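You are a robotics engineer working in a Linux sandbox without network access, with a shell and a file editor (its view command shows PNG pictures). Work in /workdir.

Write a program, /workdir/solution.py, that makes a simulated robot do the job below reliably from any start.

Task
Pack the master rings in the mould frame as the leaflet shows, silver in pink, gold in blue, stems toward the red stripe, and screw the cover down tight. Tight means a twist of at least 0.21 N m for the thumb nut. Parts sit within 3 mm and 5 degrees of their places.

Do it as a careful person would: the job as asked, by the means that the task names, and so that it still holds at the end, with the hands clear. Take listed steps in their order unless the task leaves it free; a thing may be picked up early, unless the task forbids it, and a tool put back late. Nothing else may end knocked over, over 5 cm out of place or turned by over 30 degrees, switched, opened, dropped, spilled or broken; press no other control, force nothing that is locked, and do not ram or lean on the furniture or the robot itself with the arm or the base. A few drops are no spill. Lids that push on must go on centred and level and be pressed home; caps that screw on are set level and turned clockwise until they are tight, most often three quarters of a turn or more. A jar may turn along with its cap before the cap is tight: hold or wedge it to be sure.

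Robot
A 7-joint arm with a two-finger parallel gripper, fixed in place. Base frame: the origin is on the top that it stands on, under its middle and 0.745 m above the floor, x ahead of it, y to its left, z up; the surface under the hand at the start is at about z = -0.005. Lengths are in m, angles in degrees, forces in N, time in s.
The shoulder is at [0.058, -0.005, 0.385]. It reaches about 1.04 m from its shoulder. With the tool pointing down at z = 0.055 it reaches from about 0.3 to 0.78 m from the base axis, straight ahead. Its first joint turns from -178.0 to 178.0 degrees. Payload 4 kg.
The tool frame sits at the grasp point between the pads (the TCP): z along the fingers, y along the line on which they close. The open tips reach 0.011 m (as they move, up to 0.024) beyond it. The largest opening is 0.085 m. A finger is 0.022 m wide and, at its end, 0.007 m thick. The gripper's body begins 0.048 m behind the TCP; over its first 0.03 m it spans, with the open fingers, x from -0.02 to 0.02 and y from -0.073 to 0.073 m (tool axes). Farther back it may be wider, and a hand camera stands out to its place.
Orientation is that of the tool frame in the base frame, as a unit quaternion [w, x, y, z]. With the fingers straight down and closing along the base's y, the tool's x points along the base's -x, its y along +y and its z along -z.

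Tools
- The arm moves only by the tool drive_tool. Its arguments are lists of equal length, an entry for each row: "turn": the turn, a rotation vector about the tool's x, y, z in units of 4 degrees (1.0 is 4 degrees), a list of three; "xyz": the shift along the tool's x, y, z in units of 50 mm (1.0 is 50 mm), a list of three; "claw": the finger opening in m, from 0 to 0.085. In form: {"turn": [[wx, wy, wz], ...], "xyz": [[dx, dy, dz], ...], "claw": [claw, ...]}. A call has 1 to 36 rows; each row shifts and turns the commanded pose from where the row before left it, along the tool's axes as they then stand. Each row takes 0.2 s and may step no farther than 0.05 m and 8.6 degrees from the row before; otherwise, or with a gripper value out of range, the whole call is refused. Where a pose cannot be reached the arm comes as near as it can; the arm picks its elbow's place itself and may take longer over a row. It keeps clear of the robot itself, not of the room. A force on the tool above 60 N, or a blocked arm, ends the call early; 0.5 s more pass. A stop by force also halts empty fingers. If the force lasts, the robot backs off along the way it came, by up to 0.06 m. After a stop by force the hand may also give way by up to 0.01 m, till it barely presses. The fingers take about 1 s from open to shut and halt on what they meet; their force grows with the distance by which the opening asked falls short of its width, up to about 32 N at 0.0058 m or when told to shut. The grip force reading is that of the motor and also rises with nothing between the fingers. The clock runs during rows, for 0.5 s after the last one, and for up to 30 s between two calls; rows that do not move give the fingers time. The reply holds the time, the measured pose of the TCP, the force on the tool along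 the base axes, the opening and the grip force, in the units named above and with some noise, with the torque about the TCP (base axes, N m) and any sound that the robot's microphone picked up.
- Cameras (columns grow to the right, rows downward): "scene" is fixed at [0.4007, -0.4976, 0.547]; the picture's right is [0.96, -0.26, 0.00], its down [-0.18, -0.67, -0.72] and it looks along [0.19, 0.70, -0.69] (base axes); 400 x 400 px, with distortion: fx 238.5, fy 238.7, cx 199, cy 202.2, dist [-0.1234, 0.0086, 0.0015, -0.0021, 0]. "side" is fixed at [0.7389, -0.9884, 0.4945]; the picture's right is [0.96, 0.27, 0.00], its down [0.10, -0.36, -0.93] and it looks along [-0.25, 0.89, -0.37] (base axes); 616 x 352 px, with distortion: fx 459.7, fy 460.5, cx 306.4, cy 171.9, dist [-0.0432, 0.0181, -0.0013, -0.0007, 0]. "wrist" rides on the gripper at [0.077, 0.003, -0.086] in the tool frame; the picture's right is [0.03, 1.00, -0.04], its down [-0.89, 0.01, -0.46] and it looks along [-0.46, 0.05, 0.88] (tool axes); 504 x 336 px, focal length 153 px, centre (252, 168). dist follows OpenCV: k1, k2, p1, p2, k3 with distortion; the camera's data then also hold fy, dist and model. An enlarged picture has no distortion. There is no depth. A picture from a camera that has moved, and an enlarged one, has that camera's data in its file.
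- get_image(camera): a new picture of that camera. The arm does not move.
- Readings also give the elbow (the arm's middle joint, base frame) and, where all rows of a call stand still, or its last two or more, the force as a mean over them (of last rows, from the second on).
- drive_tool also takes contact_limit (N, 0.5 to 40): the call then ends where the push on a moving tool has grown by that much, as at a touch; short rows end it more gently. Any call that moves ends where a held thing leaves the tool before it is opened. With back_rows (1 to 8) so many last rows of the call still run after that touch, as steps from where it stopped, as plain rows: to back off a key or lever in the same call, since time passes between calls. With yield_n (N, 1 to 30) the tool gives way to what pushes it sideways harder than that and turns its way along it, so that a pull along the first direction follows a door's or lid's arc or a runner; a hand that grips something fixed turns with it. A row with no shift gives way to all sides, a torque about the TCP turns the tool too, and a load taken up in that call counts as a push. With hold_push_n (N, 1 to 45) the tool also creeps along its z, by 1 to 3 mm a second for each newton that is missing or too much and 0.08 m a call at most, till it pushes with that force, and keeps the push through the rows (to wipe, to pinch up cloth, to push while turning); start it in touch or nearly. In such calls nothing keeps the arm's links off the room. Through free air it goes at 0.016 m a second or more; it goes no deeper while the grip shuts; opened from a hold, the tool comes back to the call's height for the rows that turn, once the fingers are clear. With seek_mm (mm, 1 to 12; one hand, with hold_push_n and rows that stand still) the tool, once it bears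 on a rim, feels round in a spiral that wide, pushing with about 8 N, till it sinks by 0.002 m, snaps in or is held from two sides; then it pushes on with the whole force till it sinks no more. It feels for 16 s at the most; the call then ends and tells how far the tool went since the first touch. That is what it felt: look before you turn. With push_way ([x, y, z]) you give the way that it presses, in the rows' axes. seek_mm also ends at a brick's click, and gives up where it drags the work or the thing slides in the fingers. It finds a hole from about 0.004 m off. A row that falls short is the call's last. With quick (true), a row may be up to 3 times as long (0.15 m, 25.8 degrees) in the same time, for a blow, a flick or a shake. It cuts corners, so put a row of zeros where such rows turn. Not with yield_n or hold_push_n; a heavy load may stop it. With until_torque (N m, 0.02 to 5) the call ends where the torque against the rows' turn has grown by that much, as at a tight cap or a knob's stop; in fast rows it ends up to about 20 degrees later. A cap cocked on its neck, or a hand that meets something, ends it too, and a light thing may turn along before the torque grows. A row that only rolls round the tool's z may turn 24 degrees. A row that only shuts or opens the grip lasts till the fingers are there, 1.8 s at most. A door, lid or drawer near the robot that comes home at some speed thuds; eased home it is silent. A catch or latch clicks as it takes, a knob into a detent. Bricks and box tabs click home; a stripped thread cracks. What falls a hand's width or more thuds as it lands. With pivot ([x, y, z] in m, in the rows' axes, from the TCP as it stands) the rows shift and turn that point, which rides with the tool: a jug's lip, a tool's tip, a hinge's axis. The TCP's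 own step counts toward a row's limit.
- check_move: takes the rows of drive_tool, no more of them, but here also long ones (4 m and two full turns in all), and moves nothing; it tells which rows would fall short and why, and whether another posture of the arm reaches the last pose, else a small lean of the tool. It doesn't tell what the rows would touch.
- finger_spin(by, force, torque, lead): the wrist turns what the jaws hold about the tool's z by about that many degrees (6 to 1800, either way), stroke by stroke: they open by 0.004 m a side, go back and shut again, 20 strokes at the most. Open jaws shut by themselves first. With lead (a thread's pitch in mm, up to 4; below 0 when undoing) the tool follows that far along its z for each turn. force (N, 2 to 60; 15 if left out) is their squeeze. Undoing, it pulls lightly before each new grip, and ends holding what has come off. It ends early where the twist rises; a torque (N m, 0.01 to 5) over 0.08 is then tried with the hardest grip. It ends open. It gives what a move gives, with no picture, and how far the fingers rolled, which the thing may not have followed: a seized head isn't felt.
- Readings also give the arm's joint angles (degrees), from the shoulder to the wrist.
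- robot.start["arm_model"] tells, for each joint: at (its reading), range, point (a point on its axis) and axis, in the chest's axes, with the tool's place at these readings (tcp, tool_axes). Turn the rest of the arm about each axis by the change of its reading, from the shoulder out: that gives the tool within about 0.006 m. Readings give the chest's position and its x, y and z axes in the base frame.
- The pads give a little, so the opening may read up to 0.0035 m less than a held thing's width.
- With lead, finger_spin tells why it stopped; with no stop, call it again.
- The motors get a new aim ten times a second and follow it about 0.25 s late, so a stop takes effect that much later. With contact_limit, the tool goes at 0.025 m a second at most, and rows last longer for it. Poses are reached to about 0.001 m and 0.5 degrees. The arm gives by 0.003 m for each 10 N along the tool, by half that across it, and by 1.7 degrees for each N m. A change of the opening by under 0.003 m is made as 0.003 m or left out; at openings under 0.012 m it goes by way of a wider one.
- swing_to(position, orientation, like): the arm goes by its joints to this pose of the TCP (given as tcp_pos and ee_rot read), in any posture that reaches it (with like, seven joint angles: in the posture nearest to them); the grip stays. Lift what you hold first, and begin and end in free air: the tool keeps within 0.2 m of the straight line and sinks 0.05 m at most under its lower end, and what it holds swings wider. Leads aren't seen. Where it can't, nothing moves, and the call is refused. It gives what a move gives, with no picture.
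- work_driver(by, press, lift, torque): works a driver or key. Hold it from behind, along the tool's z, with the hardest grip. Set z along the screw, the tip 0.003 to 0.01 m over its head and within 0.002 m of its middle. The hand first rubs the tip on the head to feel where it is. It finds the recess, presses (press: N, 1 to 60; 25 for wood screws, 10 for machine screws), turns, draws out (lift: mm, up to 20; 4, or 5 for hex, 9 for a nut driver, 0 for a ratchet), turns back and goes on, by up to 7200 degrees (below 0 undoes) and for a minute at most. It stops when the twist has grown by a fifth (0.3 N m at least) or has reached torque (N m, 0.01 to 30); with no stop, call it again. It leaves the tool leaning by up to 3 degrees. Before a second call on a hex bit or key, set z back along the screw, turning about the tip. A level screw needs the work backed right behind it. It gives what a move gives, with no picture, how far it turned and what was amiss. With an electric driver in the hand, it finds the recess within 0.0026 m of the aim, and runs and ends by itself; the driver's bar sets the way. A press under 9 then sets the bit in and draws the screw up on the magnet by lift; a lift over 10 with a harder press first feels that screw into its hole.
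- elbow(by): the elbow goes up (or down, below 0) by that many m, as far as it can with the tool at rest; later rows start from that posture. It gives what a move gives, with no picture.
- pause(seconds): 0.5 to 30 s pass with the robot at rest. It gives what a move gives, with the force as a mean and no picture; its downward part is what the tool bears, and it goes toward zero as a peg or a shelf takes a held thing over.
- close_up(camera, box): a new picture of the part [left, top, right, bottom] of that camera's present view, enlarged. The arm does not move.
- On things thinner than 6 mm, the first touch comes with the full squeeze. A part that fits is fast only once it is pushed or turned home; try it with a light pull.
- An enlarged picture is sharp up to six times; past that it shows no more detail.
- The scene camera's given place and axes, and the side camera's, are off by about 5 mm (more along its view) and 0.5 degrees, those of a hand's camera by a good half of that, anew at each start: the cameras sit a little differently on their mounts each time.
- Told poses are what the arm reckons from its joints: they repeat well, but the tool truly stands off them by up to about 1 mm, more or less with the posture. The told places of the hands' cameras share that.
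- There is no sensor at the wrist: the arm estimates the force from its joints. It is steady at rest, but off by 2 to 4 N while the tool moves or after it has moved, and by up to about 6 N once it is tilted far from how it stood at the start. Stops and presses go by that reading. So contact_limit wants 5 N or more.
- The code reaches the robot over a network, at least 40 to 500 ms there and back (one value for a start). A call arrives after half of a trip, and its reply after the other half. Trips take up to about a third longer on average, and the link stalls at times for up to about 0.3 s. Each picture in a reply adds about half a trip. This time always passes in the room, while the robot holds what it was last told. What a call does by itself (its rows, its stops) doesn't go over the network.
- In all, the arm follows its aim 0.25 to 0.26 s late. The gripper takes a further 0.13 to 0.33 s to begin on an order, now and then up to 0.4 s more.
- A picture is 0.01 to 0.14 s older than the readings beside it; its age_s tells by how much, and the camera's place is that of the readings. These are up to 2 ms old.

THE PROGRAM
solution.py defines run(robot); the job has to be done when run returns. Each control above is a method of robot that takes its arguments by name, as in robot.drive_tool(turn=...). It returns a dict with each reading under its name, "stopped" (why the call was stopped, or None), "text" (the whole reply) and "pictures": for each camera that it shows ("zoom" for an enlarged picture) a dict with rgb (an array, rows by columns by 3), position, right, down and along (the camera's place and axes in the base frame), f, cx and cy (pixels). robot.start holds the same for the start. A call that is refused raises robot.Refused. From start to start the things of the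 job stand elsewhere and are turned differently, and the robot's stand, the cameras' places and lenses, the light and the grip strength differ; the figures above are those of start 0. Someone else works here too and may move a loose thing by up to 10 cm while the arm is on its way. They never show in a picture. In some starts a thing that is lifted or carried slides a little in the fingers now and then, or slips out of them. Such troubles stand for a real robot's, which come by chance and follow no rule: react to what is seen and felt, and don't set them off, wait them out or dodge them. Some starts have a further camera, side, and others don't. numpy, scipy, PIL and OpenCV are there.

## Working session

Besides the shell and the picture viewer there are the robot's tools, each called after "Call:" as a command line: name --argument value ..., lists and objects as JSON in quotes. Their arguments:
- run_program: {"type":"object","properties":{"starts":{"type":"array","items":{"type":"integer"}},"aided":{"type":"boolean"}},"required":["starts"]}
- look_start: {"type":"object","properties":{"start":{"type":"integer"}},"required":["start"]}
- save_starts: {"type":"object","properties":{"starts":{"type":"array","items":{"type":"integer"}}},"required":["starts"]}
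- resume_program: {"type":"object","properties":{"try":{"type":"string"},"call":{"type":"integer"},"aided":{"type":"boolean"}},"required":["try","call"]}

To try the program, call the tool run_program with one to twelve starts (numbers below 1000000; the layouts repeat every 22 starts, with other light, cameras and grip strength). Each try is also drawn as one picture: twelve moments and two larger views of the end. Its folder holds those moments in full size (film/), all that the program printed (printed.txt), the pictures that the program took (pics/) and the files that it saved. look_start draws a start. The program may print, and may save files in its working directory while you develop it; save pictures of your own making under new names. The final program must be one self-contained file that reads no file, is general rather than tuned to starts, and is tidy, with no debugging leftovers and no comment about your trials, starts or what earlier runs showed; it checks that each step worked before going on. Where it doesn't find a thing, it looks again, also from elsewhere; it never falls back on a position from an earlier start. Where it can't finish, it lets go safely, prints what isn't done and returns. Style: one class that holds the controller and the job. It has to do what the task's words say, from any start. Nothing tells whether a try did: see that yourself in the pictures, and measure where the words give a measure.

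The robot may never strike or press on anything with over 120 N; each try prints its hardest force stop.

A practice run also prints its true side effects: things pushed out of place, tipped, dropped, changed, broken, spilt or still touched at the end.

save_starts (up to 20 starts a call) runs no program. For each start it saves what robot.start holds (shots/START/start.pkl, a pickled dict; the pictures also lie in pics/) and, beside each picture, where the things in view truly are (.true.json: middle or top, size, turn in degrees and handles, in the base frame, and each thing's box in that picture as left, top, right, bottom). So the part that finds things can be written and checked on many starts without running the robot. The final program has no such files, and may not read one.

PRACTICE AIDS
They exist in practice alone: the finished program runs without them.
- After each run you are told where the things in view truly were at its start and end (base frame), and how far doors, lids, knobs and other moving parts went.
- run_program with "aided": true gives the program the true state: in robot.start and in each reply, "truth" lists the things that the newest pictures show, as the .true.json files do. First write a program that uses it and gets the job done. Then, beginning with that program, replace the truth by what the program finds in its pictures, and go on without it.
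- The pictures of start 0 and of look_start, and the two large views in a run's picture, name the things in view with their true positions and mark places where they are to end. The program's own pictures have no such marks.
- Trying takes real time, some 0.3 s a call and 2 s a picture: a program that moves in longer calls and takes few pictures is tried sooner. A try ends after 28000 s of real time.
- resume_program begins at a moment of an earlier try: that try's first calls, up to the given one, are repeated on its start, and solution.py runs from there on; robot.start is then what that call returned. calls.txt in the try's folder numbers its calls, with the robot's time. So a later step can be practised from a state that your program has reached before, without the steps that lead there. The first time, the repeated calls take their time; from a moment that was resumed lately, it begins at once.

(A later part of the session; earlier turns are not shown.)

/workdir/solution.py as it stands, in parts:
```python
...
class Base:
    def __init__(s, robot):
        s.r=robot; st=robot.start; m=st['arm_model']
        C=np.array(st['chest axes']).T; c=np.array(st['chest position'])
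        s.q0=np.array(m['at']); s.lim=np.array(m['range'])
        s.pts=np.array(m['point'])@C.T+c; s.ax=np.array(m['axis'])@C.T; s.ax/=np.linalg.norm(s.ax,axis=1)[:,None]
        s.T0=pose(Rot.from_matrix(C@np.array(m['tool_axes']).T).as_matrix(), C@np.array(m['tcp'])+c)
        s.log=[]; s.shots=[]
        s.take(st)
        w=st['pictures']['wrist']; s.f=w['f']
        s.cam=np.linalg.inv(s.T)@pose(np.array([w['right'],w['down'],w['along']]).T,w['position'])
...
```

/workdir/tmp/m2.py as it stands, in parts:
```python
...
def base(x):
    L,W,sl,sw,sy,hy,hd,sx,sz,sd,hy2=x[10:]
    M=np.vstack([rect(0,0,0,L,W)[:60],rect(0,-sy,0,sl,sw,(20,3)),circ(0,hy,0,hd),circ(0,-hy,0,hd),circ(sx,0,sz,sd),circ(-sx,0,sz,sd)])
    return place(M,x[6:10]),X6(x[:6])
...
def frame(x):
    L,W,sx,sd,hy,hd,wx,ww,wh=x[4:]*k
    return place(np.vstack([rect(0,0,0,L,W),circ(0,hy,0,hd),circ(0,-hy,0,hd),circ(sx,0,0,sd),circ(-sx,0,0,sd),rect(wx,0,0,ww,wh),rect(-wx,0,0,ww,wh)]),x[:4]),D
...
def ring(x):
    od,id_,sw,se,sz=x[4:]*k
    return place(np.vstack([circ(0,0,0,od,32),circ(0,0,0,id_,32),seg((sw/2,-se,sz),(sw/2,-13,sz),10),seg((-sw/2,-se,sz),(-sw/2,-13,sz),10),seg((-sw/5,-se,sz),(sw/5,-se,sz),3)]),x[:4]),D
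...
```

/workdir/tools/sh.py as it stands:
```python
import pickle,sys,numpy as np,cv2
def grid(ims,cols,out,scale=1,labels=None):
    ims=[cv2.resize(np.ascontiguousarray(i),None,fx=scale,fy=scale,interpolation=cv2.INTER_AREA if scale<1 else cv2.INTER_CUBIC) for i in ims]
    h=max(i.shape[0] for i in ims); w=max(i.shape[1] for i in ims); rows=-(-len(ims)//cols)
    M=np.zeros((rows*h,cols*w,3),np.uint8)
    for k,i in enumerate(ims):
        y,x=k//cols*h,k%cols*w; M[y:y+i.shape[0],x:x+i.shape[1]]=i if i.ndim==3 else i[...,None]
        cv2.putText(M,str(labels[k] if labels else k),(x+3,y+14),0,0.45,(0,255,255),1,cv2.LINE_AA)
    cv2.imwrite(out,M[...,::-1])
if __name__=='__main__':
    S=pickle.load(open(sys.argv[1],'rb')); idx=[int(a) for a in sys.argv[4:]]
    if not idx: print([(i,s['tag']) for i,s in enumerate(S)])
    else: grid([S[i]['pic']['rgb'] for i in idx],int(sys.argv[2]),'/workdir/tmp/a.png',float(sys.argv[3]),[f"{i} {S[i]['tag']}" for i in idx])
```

View /workdir/tmp/a.png

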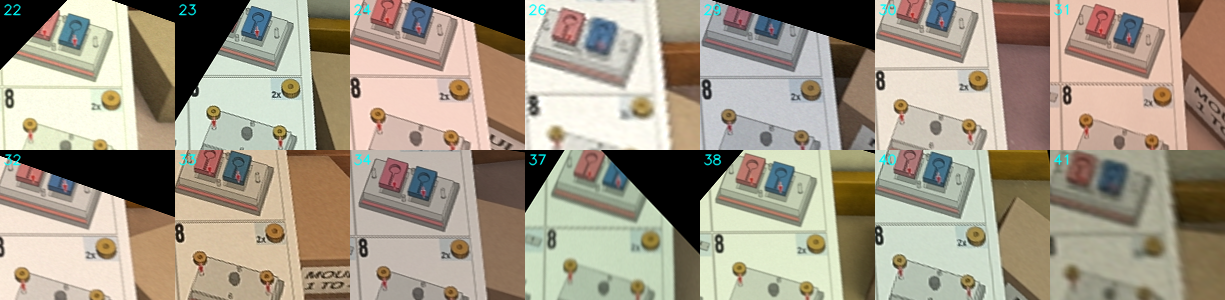

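View /workdir/tmp/b.png

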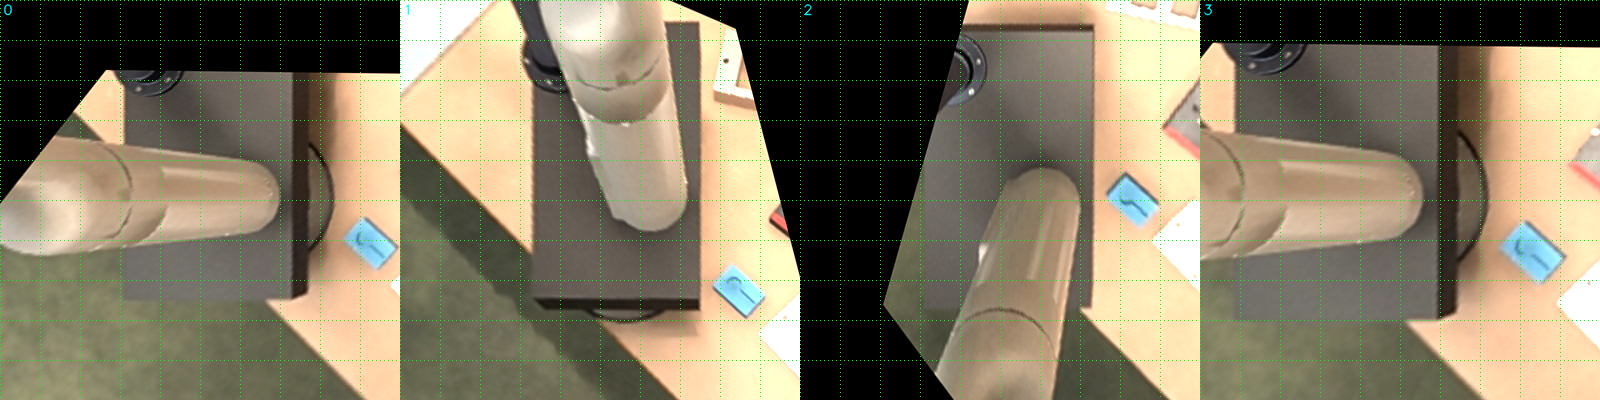

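```bash
cd /workdir
mkdir -p src; cat > src/00_head.py <<'EOF'
"""Packs two master rings in a double mould frame and screws the cover down."""
import itertools
from types import SimpleNamespace

import cv2
import numpy as np
from scipy import fft, ndimage
from scipy.spatial.transform import Rotation

MM = 1e-3
X, Y, Z = np.eye(3)

# The parts' proportions in mm; their common scale is measured on the base.
# A part's origin is the middle of its top face, and its -y faces the stripe.
SIZE = {
    "base": (184.0, 120.0, 13.0),
    "frame": (170.4, 92.9, 18.4),
    "cover": (170.4, 92.9, 4.6),
    "bed": (44.6, 69.8, 11.5),
    "pad": (44.5, 69.7, 6.6),
    "ring": (22.0, 22.0, 6.0),
    "pin": (7.4, 7.4, 38.6),
    "nut": (28.2, 28.2, 14.5),
    "block": (166.0, 43.0, 15.5),
}
STUD_X, STUD_HEIGHT, PIN_Y, HOLE_DEPTH = 75.6, 36.9, 36.9, 7.4
WINDOW_X, WINDOW = 31.5, (45.7, 70.9)
RECESS_Y, RECESS, RECESS_DEPTH, STEM = 11.5, 23.7, 6.0, 38.7
KNOB, KNOB_HEIGHT = 23.0, 21.5

# The robot's own measures in m.
OPEN = 0.085
WRIST = 0.3095
STAND = (((-0.095, -0.125, 0.06), (0.118, 0.214, 0.1)),
         ((0.015, -0.045, 0.1), (0.105, 0.045, 0.3)))


class Job:
    """The controller and the job."""

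    class Trouble(Exception):
        """A step did not work out."""

    # ------------------------------------------------------------ geometry

    @staticmethod
    def turn(axis, degrees):
        pose = np.eye(4)
        pose[:3, :3] = cv2.Rodrigues(np.radians(degrees) * np.asarray(axis, float))[0]
        return pose

    @staticmethod
    def shift(x, y, z):
        pose = np.eye(4)
        pose[:3, 3] = x, y, z
        return pose

    @classmethod
    def motion(cls, step):
        """The pose for a shift in mm and a rotation vector in degrees."""
        return cls.shift(*np.multiply(step[:3], MM)) @ cls.turn(step[3:6], 1.0)

    @staticmethod
    def apply(pose, points):
        return np.asarray(points) @ pose[:3, :3].T + pose[:3, 3]

    @staticmethod
    def inverse(pose):
        out = np.eye(4)
        out[:3, :3] = pose[:3, :3].T
        out[:3, 3] = -pose[:3, 3] @ pose[:3, :3]
        return out

    @staticmethod
    def rotation_vector(pose):
        return Rotation.from_matrix(pose[:3, :3]).as_rotvec(degrees=True)

    @staticmethod
    def bearing(vector):
        return np.degrees(np.arctan2(vector[1], vector[0]))

    @staticmethod
    def wrap(degrees):
        return (degrees + 180.0) % 360.0 - 180.0

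    @classmethod
    def difference(cls, first, second):
        """The distance in m and the angle in degrees between two poses."""
        step = cls.inverse(first) @ second
        return np.linalg.norm(step[:3, 3]), np.linalg.norm(cls.rotation_vector(step))

    @classmethod
    def box(cls, pose, low, high):
        """A box as its inverse pose and its half sizes."""
        low, high = np.asarray(low, float), np.asarray(high, float)
        return cls.inverse(pose @ cls.shift(*(low + high) / 2)), np.abs(high - low) / 2

EOF
sed -i 's/75.6, 36.9, 36.9, 7.4/75.6, 41.0, 36.9, 7.4/' src/00_head.py
cat > src/10_shapes.py <<'EOF'
    # -------------------------------------------------------------- shapes

    @staticmethod
    def line(start, end, count):
        """Edge samples, each a point and its tangent."""
        start, along = np.asarray(start, float), np.subtract(end, start)
        steps = (np.arange(count)[:, None] + 0.5) / count
        return np.hstack([start + steps * along,
                          np.tile(along / np.linalg.norm(along), (count, 1))])

    @staticmethod
    def circle(x, y, z, diameter, count, middle=0.0, span=360.0):
        angle = np.radians(middle + span * ((np.arange(count) + 0.5) / count - 0.5))
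        cos, sin, zero = np.cos(angle), np.sin(angle), np.zeros(count)
        return np.column_stack([x + diameter / 2 * cos, y + diameter / 2 * sin, z + zero,
                                -sin, cos, zero])

    @classmethod
    def rectangle(cls, x, y, width, length, pitch):
        corners = [np.array([x + i * width / 2, y + j * length / 2, 0.0])
                   for i, j in ((1, -1), (1, 1), (-1, 1), (-1, -1), (1, -1))]
        return np.vstack([cls.line(a, b, max(2, int(np.linalg.norm(b - a) / pitch)))
                          for a, b in zip(corners, corners[1:])])

    @classmethod
    def rod(cls, start, end, diameter, count, eye):
        """The two sides of a rod as seen from the eye."""
        side = np.cross(np.subtract(end, start), eye - start)
        side *= diameter / 2 / (np.linalg.norm(side) + 1e-9)
        return np.vstack([cls.line(start + s * side, end + s * side, count) for s in (1, -1)])

    def edges(self, kind, eye):
        """Groups of edge samples that a part shows to an eye, in mm in its own frame."""
        width, length, height = SIZE[kind]
        circle, rectangle = self.circle, self.rectangle
        facing = self.bearing(eye)
        if kind == "base":
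            return [rectangle(0, 0, width, length, 6), rectangle(0, -54.3, 175.5, 8.2, 5),
                    np.vstack([circle(0, s * PIN_Y, 0, 8.1, 14) for s in (1, -1)]),
                    np.vstack([circle(s * STUD_X, 0, STUD_HEIGHT, 6.1, 12) for s in (1, -1)])]
        if kind in ("frame", "cover"):
            holes = [circle(s * STUD_X, 0, 0, 9.2, 12) for s in (1, -1)]
            holes += [circle(0, s * PIN_Y, 0, 8.1, 12) for s in (1, -1)]
            groups = [rectangle(0, 0, width, length, 6), np.vstack(holes)]
            if kind == "cover":
                return groups + [circle(0, 0, KNOB_HEIGHT, KNOB, 20, facing + 180, 170)]
            return groups + [rectangle(s * WINDOW_X, 0, *WINDOW, 5) for s in (1, -1)]
        if kind == "bed":
            groove = [self.line((x, -31.2, 0), (x, -1, 0), 12) for x in (2.15, -2.15)]
            return [rectangle(0, 0, width, length, 3), np.vstack(groove),
                    circle(0, RECESS_Y, 0, RECESS, 36, 90, 330)]
        if kind == "ring":
            return [np.vstack([circle(0, 0, -1.0, 21.8, 30, facing + 180, 200),
                               circle(0, 0, -0.8, 17.4, 24, facing, 200)]),
                    self.rod((0, -13, -3), (0, -STEM, -3), 2.6, 14, eye),
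                    self.line((-0.8, -STEM, -3), (0.8, -STEM, -3), 3)]
        if kind == "nut":
            return [circle(0, 0, 0, width, 48), circle(0, 0, 0, 8.0, 24)]
        if kind == "pin":
            return [circle(0, 0, 0, 5.7, 20),
                    self.rod((0, 0, -2), (0, 0, 2 - height), width, 16, eye)]
        return [rectangle(0, 0, width, length, 3 if kind == "pad" else 5)]

    def boxes(self, kind, pose):
        """The boxes that fill a part."""
        x, y, height = np.divide(SIZE[kind], (2, 2, 1))
        spans = [((-x, -y, -height), (x, y, 0))]
        if kind == "base":
            spans += [((s * STUD_X - 4, -4, 0), (s * STUD_X + 4, 4, STUD_HEIGHT))
                      for s in (1, -1)]
        elif kind == "cover":
            spans.append(((-KNOB / 2, -KNOB / 2, 0), (KNOB / 2, KNOB / 2, KNOB_HEIGHT)))
        elif kind == "ring":
            spans.append(((-1.3, -STEM, -4.3), (1.3, -y, -1.7)))
        elif kind == "frame":
            inner, outer = WINDOW_X - WINDOW[0] / 2, WINDOW_X + WINDOW[0] / 2
            spans = [((-inner, -y, -height), (inner, y, 0))]
            for s in (1, -1):
                spans += [((s * outer, -y, -height), (s * x, y, 0)),
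                          ((-x, s * WINDOW[1] / 2, -height), (x, s * y, 0))]
        return [self.box(pose, *np.multiply(span, self.unit)) for span in spans]

    @staticmethod
    def tip(gap):
        """How far the finger tips reach beyond the TCP at an opening."""
        return min(0.024, np.sqrt(0.05715 ** 2 - (gap / 2 - 0.0055) ** 2) - 0.03256)

    @classmethod
    def hand_spans(cls, gap):
        """The hand as boxes in the tool frame; the first four are the fingers' ends."""
        y, tip = gap / 2, cls.tip(gap)
        finger = [((-0.011, y, tip - 0.038), (0.011, y + 0.0075, tip)),
                  ((-0.009, y + 0.007, tip - 0.04), (0.009, y + 0.016, tip - 0.006)),
                  ((-0.02, y * 0.6, tip - 0.065), (0.02, y + 0.03, tip - 0.039))]
        spans = [np.multiply(span, (1, s, 1)) for span in finger for s in (1, -1)]
        reach = 0.062 + y / 4
        return spans + [((-0.02, -reach, -0.095), (0.02, reach, tip - 0.06)),
                        ((-0.04, -0.04, -0.15), (0.04, 0.04, -0.07)),
                        ((-0.068, -0.025, -0.13), (-0.04, 0.025, -0.08)),
                        ((-0.045, -0.045, -0.34), (0.045, 0.045, -0.15)),
                        ((0.04, -0.048, -0.175), (0.085, 0.048, -0.13)),
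                        ((0.04, -0.028, -0.13), (0.1, 0.028, -0.075))]

    def scenery(self, without=()):
        """The boxes of the stand and of every known thing that is not in the hand."""
        boxes = [self.box(np.eye(4), *span) for span in STAND] + self.rests
        for part in self.parts:
            if part is not self.held and not any(part is other for other in without):
                boxes += self.boxes(part.kind, part.pose)
        return boxes

EOF
cat > src/20_vision.py <<'EOF'
    # -------------------------------------------------------------- vision

    @staticmethod
    def camera_pose(picture):
        pose = np.eye(4)
        axes = np.column_stack([picture["right"], picture["down"], picture["along"]])
        pose[:3, :3] = Rotation.from_matrix(axes).as_matrix()
        pose[:3, 3] = picture["position"]
        return pose

    def develop(self, picture):
        """Turns a picture of the wrist camera into a view to measure in."""
        rgb = np.asarray(picture["rgb"], np.float32)
        tone = np.sqrt(cv2.GaussianBlur(rgb, (0, 0), 0.8) + 4.0)
        noise = np.median(np.linalg.norm(tone[:, 2:] - tone[:, :-2], axis=2)) / 2
        return SimpleNamespace(rgb=rgb, tone=tone, noise=max(noise, 0.04), f=picture["f"],
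                               centre=np.array([picture["cx"], picture["cy"]]),
                               size=np.array(rgb.shape[1::-1]), gap=self.gap,
                               told=self.camera_pose(picture))

    def eye(self, view):
        return view.told @ self.correction

    def tool_in(self, view):
        return view.told @ self.inverse(self.mount)

    def project(self, view, points, eye=None):
        local = self.apply(self.inverse(self.eye(view) if eye is None else eye), points)
        return local[..., :2] / np.maximum(local[..., 2:], 1e-3) * view.f + view.centre

    def homography(self, view, corner, height, pitch):
        """Maps the cells of a level grid to a view's pixels."""
        grid = np.array([[pitch, 0, corner[0]], [0, pitch, corner[1]], [0, 0, height], [0, 0, 1]])
        lens = np.array([[view.f, 0, view.centre[0]], [0, view.f, view.centre[1]], [0, 0, 1]])
        return lens @ self.inverse(self.eye(view))[:3] @ grid

    def blockers(self, view, part=None):
        """The boxes that may stand between the camera and a part."""
        tool = self.tool_in(view)
        boxes = [self.box(tool, *span) for span in self.hand_spans(view.gap)[:8]]
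        if self.held is not None and self.held is not part:
            boxes += self.boxes(self.held.kind, tool @ self.grip)
        return boxes + self.scenery([part])

    def visible(self, view, points, boxes):
        pixels = self.project(view, points)
        seen = np.all((pixels > 3) & (pixels < view.size - 4), axis=1)
        eye = self.eye(view)[:3, 3]
        end = 1 - 2 * MM / np.linalg.norm(points - eye, axis=1)
        for inverse, half in boxes:
            start = self.apply(inverse, eye)
            ray = self.apply(inverse, points) - start + 1e-12
            near = (-np.sign(ray) * (half + 0.7 * MM) - start) / ray
            far = (np.sign(ray) * (half + 0.7 * MM) - start) / ray
            seen &= np.maximum(near.max(axis=1), 0) >= np.minimum(far.min(axis=1), end)
        return seen

    @staticmethod
    def sample(image, pixels):
        pixels = pixels.astype(np.float32)
        return cv2.remap(image, pixels[..., 0], pixels[..., 1], cv2.INTER_LINEAR,
                         borderMode=cv2.BORDER_REPLICATE)

    def match_edges(self, view, kind, pose, boxes, reach):
        """Pairs each visible edge sample with the likeliest edge within reach pixels."""
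        groups = self.edges(kind, self.apply(self.inverse(pose), self.eye(view)[:3, 3]) / self.unit)
        model = np.vstack(groups)
        points = self.apply(pose, model[:, :3] * self.unit)
        pixels = self.project(view, points)
        tangent = self.project(view, points + 1e-4 * model[:, 3:] @ pose[:3, :3].T) - pixels
        tangent /= np.linalg.norm(tangent, axis=1, keepdims=True) + 1e-12
        normal = tangent[:, ::-1] * (-1, 1)
        steps = np.arange(-reach - 1, reach + 1.01, 0.5)
        across = pixels[:, None] + steps[:, None] * normal[:, None]
        left, middle, right = (self.sample(view.tone, across + s * tangent[:, None])
                               for s in (-1, 0, 1))
        profile = (left + middle + right) / 3
        slope = np.linalg.norm(profile[:, 2:] - profile[:, :-2], axis=2)
        askew = np.linalg.norm(right - left, axis=2)[:, 2:-2] / 2
        before, here, after = slope[:, :-2], slope[:, 1:-1], slope[:, 2:]
        peak = (here >= before) & (here > after) & (here > 2.2 * view.noise) & (here > 1.7 * askew)
        offset = steps[2:-2] + 0.25 * (before - after) / np.minimum(before - 2 * here + after, -1e-6)
        offset = np.where(peak, offset, 1e3)
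        rank = np.sqrt(here) * np.exp(-(offset / reach) ** 2)
        rows, best = np.arange(len(model)), rank.argmax(axis=1)
        seen = self.visible(view, points, boxes)
        return SimpleNamespace(
            model=model[:, :3], normal=normal, seen=seen, miss=np.abs(offset).min(axis=1),
            target=pixels + offset[rows, best][:, None] * normal,
            weight=seen * peak[rows, best] * np.minimum(1, here[rows, best] / (8 * view.noise)),
            group=np.repeat(np.arange(len(groups)), [len(group) for group in groups]))

    def fit(self, views, kind, pose, freedom, part=None, reaches=(6, 4, 3, 2, 2), pivot=None,
            calibrate=False):
        """Moves a part's model onto its edges in the views, and returns its pose.

        freedom holds the expected shifts (mm) and turns (degrees) along the axes of
        pivot. With calibrate, the scale and the camera's mounting are fitted too.
        """
        pivot = pose if pivot is None else pivot
        inner, unit, correction = self.inverse(pivot) @ pose, self.unit, self.correction
        spread = np.r_[freedom, np.multiply((0.05, 4, 4, 4, 0.5, 0.5, 0.5), calibrate)]
        free = np.flatnonzero(spread)
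        boxes = [self.blockers(view, part) for view in views]

        def unpack(state):
            return (pivot @ self.motion(state[:6]) @ inner, unit * (1 + state[6]),
                    correction @ self.motion(state[7:]))

        def misses(state):
            place, scale, mounting = unpack(state)
            return np.concatenate([
                ((self.project(view, self.apply(place, match.model * scale), view.told @ mounting)
                  - match.target) * match.normal).sum(axis=1)
                for view, match in zip(views, matches)])

        state = np.zeros(13)
        for reach in reaches:
            matches = [self.match_edges(view, kind, pose, blocking, reach)
                       for view, blocking in zip(views, boxes)]
            trust = np.concatenate([match.weight for match in matches])
            error = misses(state)
            slopes = np.column_stack([
                (misses(state + 1e-3 * spread * (np.arange(13) == i)) - error) / 1e-3
                for i in free])
            for _ in range(4):
                weighted = slopes.T * trust / (1 + (error / (0.3 * reach)) ** 2)
                step = -np.linalg.solve(weighted @ slopes + np.eye(len(free)),
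                                        weighted @ error + state[free] / spread[free])
                state[free] += step * spread[free]
                error = error + slopes @ step
            pose, self.unit, self.correction = unpack(state)
        return pose

    def support(self, view, kind, pose, part=None):
        """For each group of a part's edges: the share found in the view, or nan if hidden."""
        match = self.match_edges(view, kind, pose, self.blockers(view, part), 3)
        depth = self.apply(self.inverse(self.eye(view)), pose[:3, 3])[2]
        found = match.miss < np.clip(0.45 * MM * view.f / depth, 1.0, 2.0)
        shares = []
        for index in range(match.group.max() + 1):
            group = match.group == index
            seen = match.seen & group
            shares.append(found[seen].mean() if seen.sum() > 0.25 * group.sum() else np.nan)
        return np.array(shares)

    def colour(self, view, pose, points):
        pixels = self.project(view, self.apply(pose, np.asarray(points)[:, :3] * self.unit))
        return self.sample(view.rgb, pixels[None])[0] + 1.0

    def tint(self, view, kind, pose):
        """The log ratios red to green and blue to green of a rubber part or a ring."""
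        if kind == "ring":
            points = np.vstack([self.line((0, -14, -2), (0, -36, -2), 30),
                                self.circle(0, 0, 0, 19.7, 50)])
            colours = self.colour(view, pose, points)
            colours = colours[np.argsort(colours.sum(axis=1))[20:]]
        else:
            colours = self.colour(view, pose, self.rectangle(0, 0, 34, 58, 4))
        return np.median(np.log(colours[:, (0, 2)] / colours[:, 1:2]), axis=0)

    def rubber_colour(self, view, pose):
        red, blue = self.tint(view, "pad", pose)
        if red < -0.12 and blue - red > 0.3:
            return "blue"
        if 0.15 < red < 0.95 and blue > -0.05 - 0.35 * red:
            return "pink"
        return None

    def likeness(self, view, kind, pose, part=None):
        """How well a view shows a part of this kind at this pose, from 0 to 1."""
        shares = self.support(view, kind, pose, part)
        if kind in ("base", "ring"):
            shares = shares[:2]
        if np.isnan(shares).sum() * 2 > len(shares) or (part is None and np.isnan(shares).any()):
            return 0.0
        score = (np.nanmean(shares) + np.nanmin(shares)) / 2
        if kind == "pad" and np.nan_to_num(self.support(view, "bed", pose, part)[1:]).mean() > 0.5:
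            return 0.0
        if kind == "base" and part is None:
            stripe, plate = (np.median(self.colour(view, pose, self.line((-80, y, 0), (80, y, 0), 30)),
                                       axis=0) for y in (-54.3, -20))
            if stripe[0] / stripe[1] < 1.4 * plate[0] / plate[1]:
                return 0.0
        return score

    def templates(self, kind, pitch, cells):
        """The spectra of a part's top edges at all its turns, as doubled-angle fields."""
        key = kind, pitch, cells, round(self.unit, 5)
        if key not in self.spectra:
            model = np.vstack(self.edges(kind, 1e4 * Z))
            model = model[(np.abs(model[:, 2]) < 3.5) & (model[:, 5] == 0)]
            points = (model[:, 0] + 1j * model[:, 1]) * self.unit / pitch
            field = (model[:, 3] + 1j * model[:, 4]) ** 2 / len(model)
            span = {"nut": 0, "pin": 0, "base": 360, "bed": 360, "ring": 360}.get(kind, 180)
            count = max(1, int(np.radians(span) * np.abs(points).max() / 2.5))
            self.spectra = {key: []}
            for yaw in np.arange(count) * span / count:
                spin = np.exp(1j * np.radians(yaw))
                image = np.zeros((cells, cells), np.complex64)
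                at = np.round(points * spin)
                np.add.at(image, (at.imag.astype(int), at.real.astype(int)), -field * spin ** 2)
                self.spectra[key].append((yaw, np.conj(fft.fft2(image))))
        return self.spectra[key]

    def detect(self, view, kind, centre, radius, part=None, most=3):
        """Finds parts of a kind whose top is near the height of centre, within radius of it.

        Returns (likeness, pose) pairs, the best first.
        """
        fine = np.linalg.norm(self.eye(view)[:3, 3] - centre) / view.f < 0.8 * MM and radius < 0.17
        pitch = {"pin": 0.4, "ring": 0.7 if fine else 1.0, "nut": 1.0, "bed": 1.5,
                 "pad": 1.5}.get(kind, 2.0) * MM
        extent = max(SIZE[kind][:2]) / 2 if kind != "ring" else STEM
        cells = fft.next_fast_len(int(2 * (radius + extent * self.unit) / pitch))
        corner = np.asarray(centre[:2]) - pitch * cells / 2
        mapping = self.homography(view, corner, centre[2], pitch)
        flags = cv2.INTER_LINEAR | cv2.WARP_INVERSE_MAP
        shrink = pitch * view.f / np.linalg.norm(self.eye(view)[:3, 3] - centre)
        tone = cv2.GaussianBlur(view.tone, (0, 0), max(0.1, 0.5 * shrink))
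        flat = cv2.warpPerspective(tone, mapping, (cells, cells), flags=flags,
                                   borderValue=(np.nan,) * 3)
        down, across = np.nan_to_num(np.gradient(flat, axis=(0, 1)))
        field = ((across + 1j * down) ** 2).sum(axis=2)
        power = cv2.GaussianBlur(np.abs(field), (0, 0), 1.5)
        field /= (np.abs(field) + power) / 2 + (3 * view.noise) ** 2
        spectrum = fft.fft2(ndimage.gaussian_filter(field, 0.7).astype(np.complex64))
        best, yaws = np.zeros((2, cells, cells), np.float32)
        for yaw, template in self.templates(kind, pitch, cells):
            score = fft.ifft2(spectrum * template).real
            yaws[score > best] = yaw
            best = np.maximum(best, score)
        apart = 2 * int(0.4 * min(SIZE[kind][:2]) * self.unit / pitch) + 1
        rows, columns = np.nonzero((best == ndimage.maximum_filter(best, apart)) & (best > 0.25))
        inside = np.hypot(rows - cells / 2, columns - cells / 2) * pitch <= radius
        rows, columns = rows[inside], columns[inside]
        found = []
        for i in np.argsort(-best[rows, columns])[:most]:
            x, y = corner + pitch * np.array([columns[i], rows[i]])
            pose = self.shift(x, y, centre[2]) @ self.turn(Z, yaws[rows[i], columns[i]])
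            rise = 0 if kind in ("pin", "ring") else 15 if kind == "base" and not part else 3
            reach = max(3.0, round(2 * shrink))
            pose = self.fit([view], kind, pose, (9, 9, rise, 0, 0, 9), part, (reach, 3, 2))
            found.append((self.likeness(view, kind, pose, part), pose))
        return sorted(found, key=lambda hit: -hit[0])

EOF
cat > tools/off.py <<'EOF'
import sys,glob,pickle,time; sys.path.insert(0,'/workdir/tools')
import numpy as np, cv2
from sh import grid
np.set_printoptions(suppress=True,precision=3,linewidth=180)
ns={}; exec(compile(''.join(open(f).read() for f in sorted(glob.glob('/workdir/src/*.py'))),'sol','exec'),ns); globals().update({k:v for k,v in ns.items() if not k.startswith('__')})
def blank(S):
    j=Job.__new__(Job); j.unit=1e-3; j.correction=np.eye(4); j.parts=[]; j.rests=[]; j.held=None; j.spectra={}; j.gap=.085
    j.mount=j.inverse(S[0]['T'])@j.camera_pose(S[0]['pic']); return j
def dev(j,s):
    j.gap=s['gap']; return j.develop(s['pic'])
def overlay(j,v,kind,pose,im=None,part=None,sc=1):
    if im is None: im=cv2.resize(v.rgb.astype(np.uint8),None,fx=sc,fy=sc,interpolation=cv2.INTER_CUBIC)
    m=j.match_edges(v,kind,pose,j.blockers(v,part),3)
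    for u,s,d in zip(j.project(v,j.apply(pose,m.model*j.unit)),m.seen,m.miss):
        if abs(u).max()<2000: cv2.circle(im,tuple((((u+.5)*sc-.5)*16).astype(int)),9,((0,255,0) if d<1.3 else (255,0,0)) if s else (0,0,255),-1,cv2.LINE_AA,4)
    return im
NAME={'base':'mould clamp base','frame':'double mould frame','cover':'cover plate','bed':'rubber bed','pad':'rubber pad','ring':'master ring','pin':'guide pin','nut':'thumb nut','block':'pin block'}
def truths(S):
    out=[]
    for t in S[0]['start']['truth']+[t for s in S for t in s['truth']]:
        if not any(o['name']==t['name'] and np.allclose(o['centre'],t['centre'],atol=.004) for o in out): out.append(t)
    return out
def txy(t):
    c=np.array(t['centre'][:2])
    if t['name']=='master ring': a=np.radians(t['yaw']); c=c+np.array([-np.sin(a),np.cos(a)])*t['size'][1]*.279
    return c
EOF
cat > tmp/t1.py <<'EOF'
import sys; sys.path.insert(0,'/workdir/tools')
from off import *
from multiprocessing import Pool
cv2.setNumThreads(1)
def one(n):
    S=pickle.load(open(f'/workdir/data/survey{n}.pkl','rb')); j=blank(S); T=truths(S)
    V=[dev(j,s) for s in S if s['tag']=='zoom']; z0=T[0]['foot_top_z'][0]; out=f'{n} noise {V[14].noise:.2f}'; t0=time.time()
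    for kind,h in (('base',13),('frame',18.4),('cover',4.6),('bed',11.5),('pad',19),('ring',26),('nut',14.5),('block',15.5)):
        j.unit=T[0]['size'][0]/184 if kind!='base' else 1e-3
        tr=[txy(t) for t in T if t['name']==NAME[kind]]; good=[[] for t in tr]; bad=[0]
        for v in V:
            e=j.eye(v); d=e[:3,:3]@np.r_[(v.size/2-v.centre)/v.f,1]; z=z0+h*j.unit; c=e[:3,3]+d*(z-e[2,3])/d[2]
            for sc,p in j.detect(v,kind,c,.28):
                dd=[np.linalg.norm(p[:2,3]-t) for t in tr]
                if dd and min(dd)<.015: good[int(np.argmin(dd))].append(sc)
                else: bad.append(sc)
        out+=f' | {kind} '+' '.join(f'{max(g+[0]):.2f}x{sum(x>.6 for x in g)}' for g in good)+f' ({max(bad):.2f})'
    return out+f' {time.time()-t0:.0f}s'
with Pool(2) as p:
    for o in p.imap(one,range(22,42)): print(o)
EOF
OMP_NUM_THREADS=1 OPENBLAS_NUM_THREADS=1 python3 tmp/t1.py
```

```text
22 noise 0.07 | base 0.79x4 (0.44) | frame 0.84x8 (0.31) | cover 1.00x5 (0.40) | bed 1.00x4 0.98x6 (0.61) | pad 1.00x1 0.96x2 (1.00) | ring 1.00x3 1.00x3 (0.71) | nut 1.00x4 0.66x1 (0.66) | block 1.00x4 (0.89) 27s
23 noise 0.05 | base 0.95x6 (0.51) | frame 1.00x5 (0.27) | cover 1.00x7 (0.57) | bed 1.00x4 1.00x3 (0.49) | pad 1.00x4 0.99x2 (1.00) | ring 1.00x3 1.00x4 (0.89) | nut 1.00x6 1.00x2 (0.64) | block 1.00x5 (0.90) 30s
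24 noise 0.04 | base 1.00x5 (0.46) | frame 1.00x7 (0.26) | cover 0.70x1 (0.47) | bed 1.00x5 1.00x6 (0.47) | pad 1.00x4 0.99x1 (1.00) | ring 1.00x6 1.00x6 (0.83) | nut 1.00x4 1.00x2 (0.64) | block  (1.00) 29s
25 noise 0.07 | base 0.95x5 (0.54) | frame 0.93x5 (0.27) | cover 0.53x0 (0.49) | bed 1.00x2 1.00x5 (0.46) | pad 0.99x1 0.99x5 (1.00) | ring 1.00x3 1.00x4 (0.81) | nut 0.75x4 0.75x2 (0.60) | block 1.00x4 (0.97) 29s
26 noise 0.06 | base 0.76x1 (0.48) | frame 1.00x7 (0.27) | cover 0.70x1 (0.47) | bed 1.00x4 1.00x3 (0.49) | pad 1.00x4 0.96x1 (1.00) | ring 1.00x4 0.97x5 (0.82) | nut 1.00x2 1.00x4 (0.67) | block  (1.00) 29s
27 noise 0.04 | base 0.96x3 (0.52) | frame 1.00x4 (0.27) | cover 0.97x7 (0.50) | bed 1.00x4 1.00x3 (0.57) | pad 1.00x4 0.99x2 (1.00) | ring 1.00x5 1.00x4 (0.82) | nut 1.00x2 1.00x2 (0.66) | block  (1.00) 29s
28 noise 0.04 | base 0.93x4 (0.47) | frame 0.91x5 (0.29) | cover 1.00x2 (0.39) | bed 1.00x3 1.00x4 (0.60) | pad 1.00x5 0.97x2 (1.00) | ring 1.00x5 1.00x1 (0.90) | nut 0.62x1 0.69x1 (0.49) | block  (1.00) 28s
29 noise 0.05 | base 0.99x4 (0.51) | frame 1.00x5 (0.32) | cover 0.96x3 (0.47) | bed 1.00x2 1.00x3 (0.53) | pad 0.00x0 0.99x2 (1.00) | ring 1.00x4 1.00x5 (0.88) | nut 1.00x2 1.00x4 (0.56) | block 1.00x2 (0.84) 28s
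30 noise 0.04 | base 0.93x2 (0.38) | frame 1.00x8 (0.32) | cover 1.00x2 (0.50) | bed 1.00x3 1.00x2 (0.58) | pad 1.00x4 0.96x1 (1.00) | ring 0.97x2 0.82x2 (0.85) | nut 1.00x2 1.00x4 (0.51) | block 1.00x5 (0.84) 28s
31 noise 0.04 | base 0.91x7 (0.58) | frame 1.00x5 (0.29) | cover 1.00x4 (0.47) | bed 1.00x7 0.98x8 (0.53) | pad 0.99x2 0.97x3 (1.00) | ring 1.00x4 0.99x4 (0.82) | nut 1.00x6 1.00x5 (0.56) | block 1.00x3 (0.89) 29s
32 noise 0.05 | base 0.69x1 (0.59) | frame 0.99x2 (0.28) | cover 1.00x5 (0.35) | bed 1.00x7 1.00x5 (0.46) | pad 0.99x6 0.95x1 (1.00) | ring 0.96x2 0.80x2 (0.89) | nut 0.75x2 0.81x1 (0.56) | block 1.00x4 (1.00) 26s
33 noise 0.05 | base 0.72x3 (0.54) | frame 1.00x5 (0.31) | cover 1.00x4 (0.47) | bed 1.00x6 1.00x2 (0.52) | pad 1.00x4 0.99x3 (1.00) | ring 1.00x5 0.97x5 (0.85) | nut 1.00x6 1.00x2 (0.64) | block  (0.98) 26s
34 noise 0.04 | base 0.90x2 (0.69) | frame 1.00x2 (0.33) | cover 1.00x7 (0.50) | bed 1.00x2 1.00x6 (0.52) | pad 0.99x3 0.98x2 (1.00) | ring 0.97x6 1.00x4 (0.92) | nut 0.97x2 1.00x4 (0.63) | block 1.00x2 (1.00) 26s
35 noise 0.04 | base 0.88x4 (0.63) | frame 1.00x6 (0.27) | cover 0.50x0 (0.60) | bed 1.00x3 1.00x7 (0.52) | pad 1.00x3 0.98x2 (1.00) | ring 1.00x5 1.00x5 (0.81) | nut 0.84x2 0.75x1 (0.48) | block  (1.00) 27s
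36 noise 0.04 | base 0.56x0 (0.52) | frame 1.00x2 (0.31) | cover 1.00x7 (0.33) | bed 1.00x3 1.00x4 (0.55) | pad 1.00x4 0.99x1 (1.00) | ring 1.00x5 0.97x3 (0.94) | nut 1.00x2 1.00x3 (0.62) | block  (1.00) 29s
37 noise 0.04 | base 0.95x3 (0.74) | frame 0.82x5 (0.25) | cover 0.40x0 (0.43) | bed 1.00x3 0.40x0 (0.44) | pad 0.99x3 1.00x6 (1.00) | ring 1.00x4 1.00x4 (0.76) | nut 0.84x1 0.84x2 (0.59) | block 1.00x5 (0.94) 28s
38 noise 0.04 | base 0.99x4 (0.50) | frame 0.95x9 (0.28) | cover 0.47x0 (0.41) | bed 1.00x5 0.76x2 (0.54) | pad 1.00x3 0.97x1 (1.00) | ring 1.00x4 1.00x6 (0.78) | nut 0.75x2 0.94x2 (0.61) | block  (1.00) 28s
39 noise 0.05 | base 0.98x4 (0.48) | frame 1.00x3 (0.28) | cover 0.70x2 (0.40) | bed 1.00x6 1.00x1 (0.56) | pad 1.00x4 1.00x2 (1.00) | ring 0.97x5 0.96x3 (0.83) | nut 1.00x2 1.00x4 (0.56) | block 1.00x2 (1.00) 27s
40 noise 0.04 | base 0.95x4 (0.51) | frame 1.00x7 (0.30) | cover 1.00x6 (0.40) | bed 1.00x4 1.00x4 (0.54) | pad 0.00x0 0.99x3 (1.00) | ring 1.00x2 0.81x2 (0.88) | nut 1.00x2 1.00x2 (0.62) | block 1.00x4 (0.90) 27s
41 noise 0.06 | base 0.95x5 (0.46) | frame 1.00x6 (0.28) | cover 0.50x0 (0.41) | bed 1.00x3 1.00x4 (0.46) | pad 1.00x4 0.96x1 (1.00) | ring 1.00x6 0.96x4 (0.79) | nut 1.00x4 0.97x2 (0.62) | block 1.00x3 (0.73) 27s
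```

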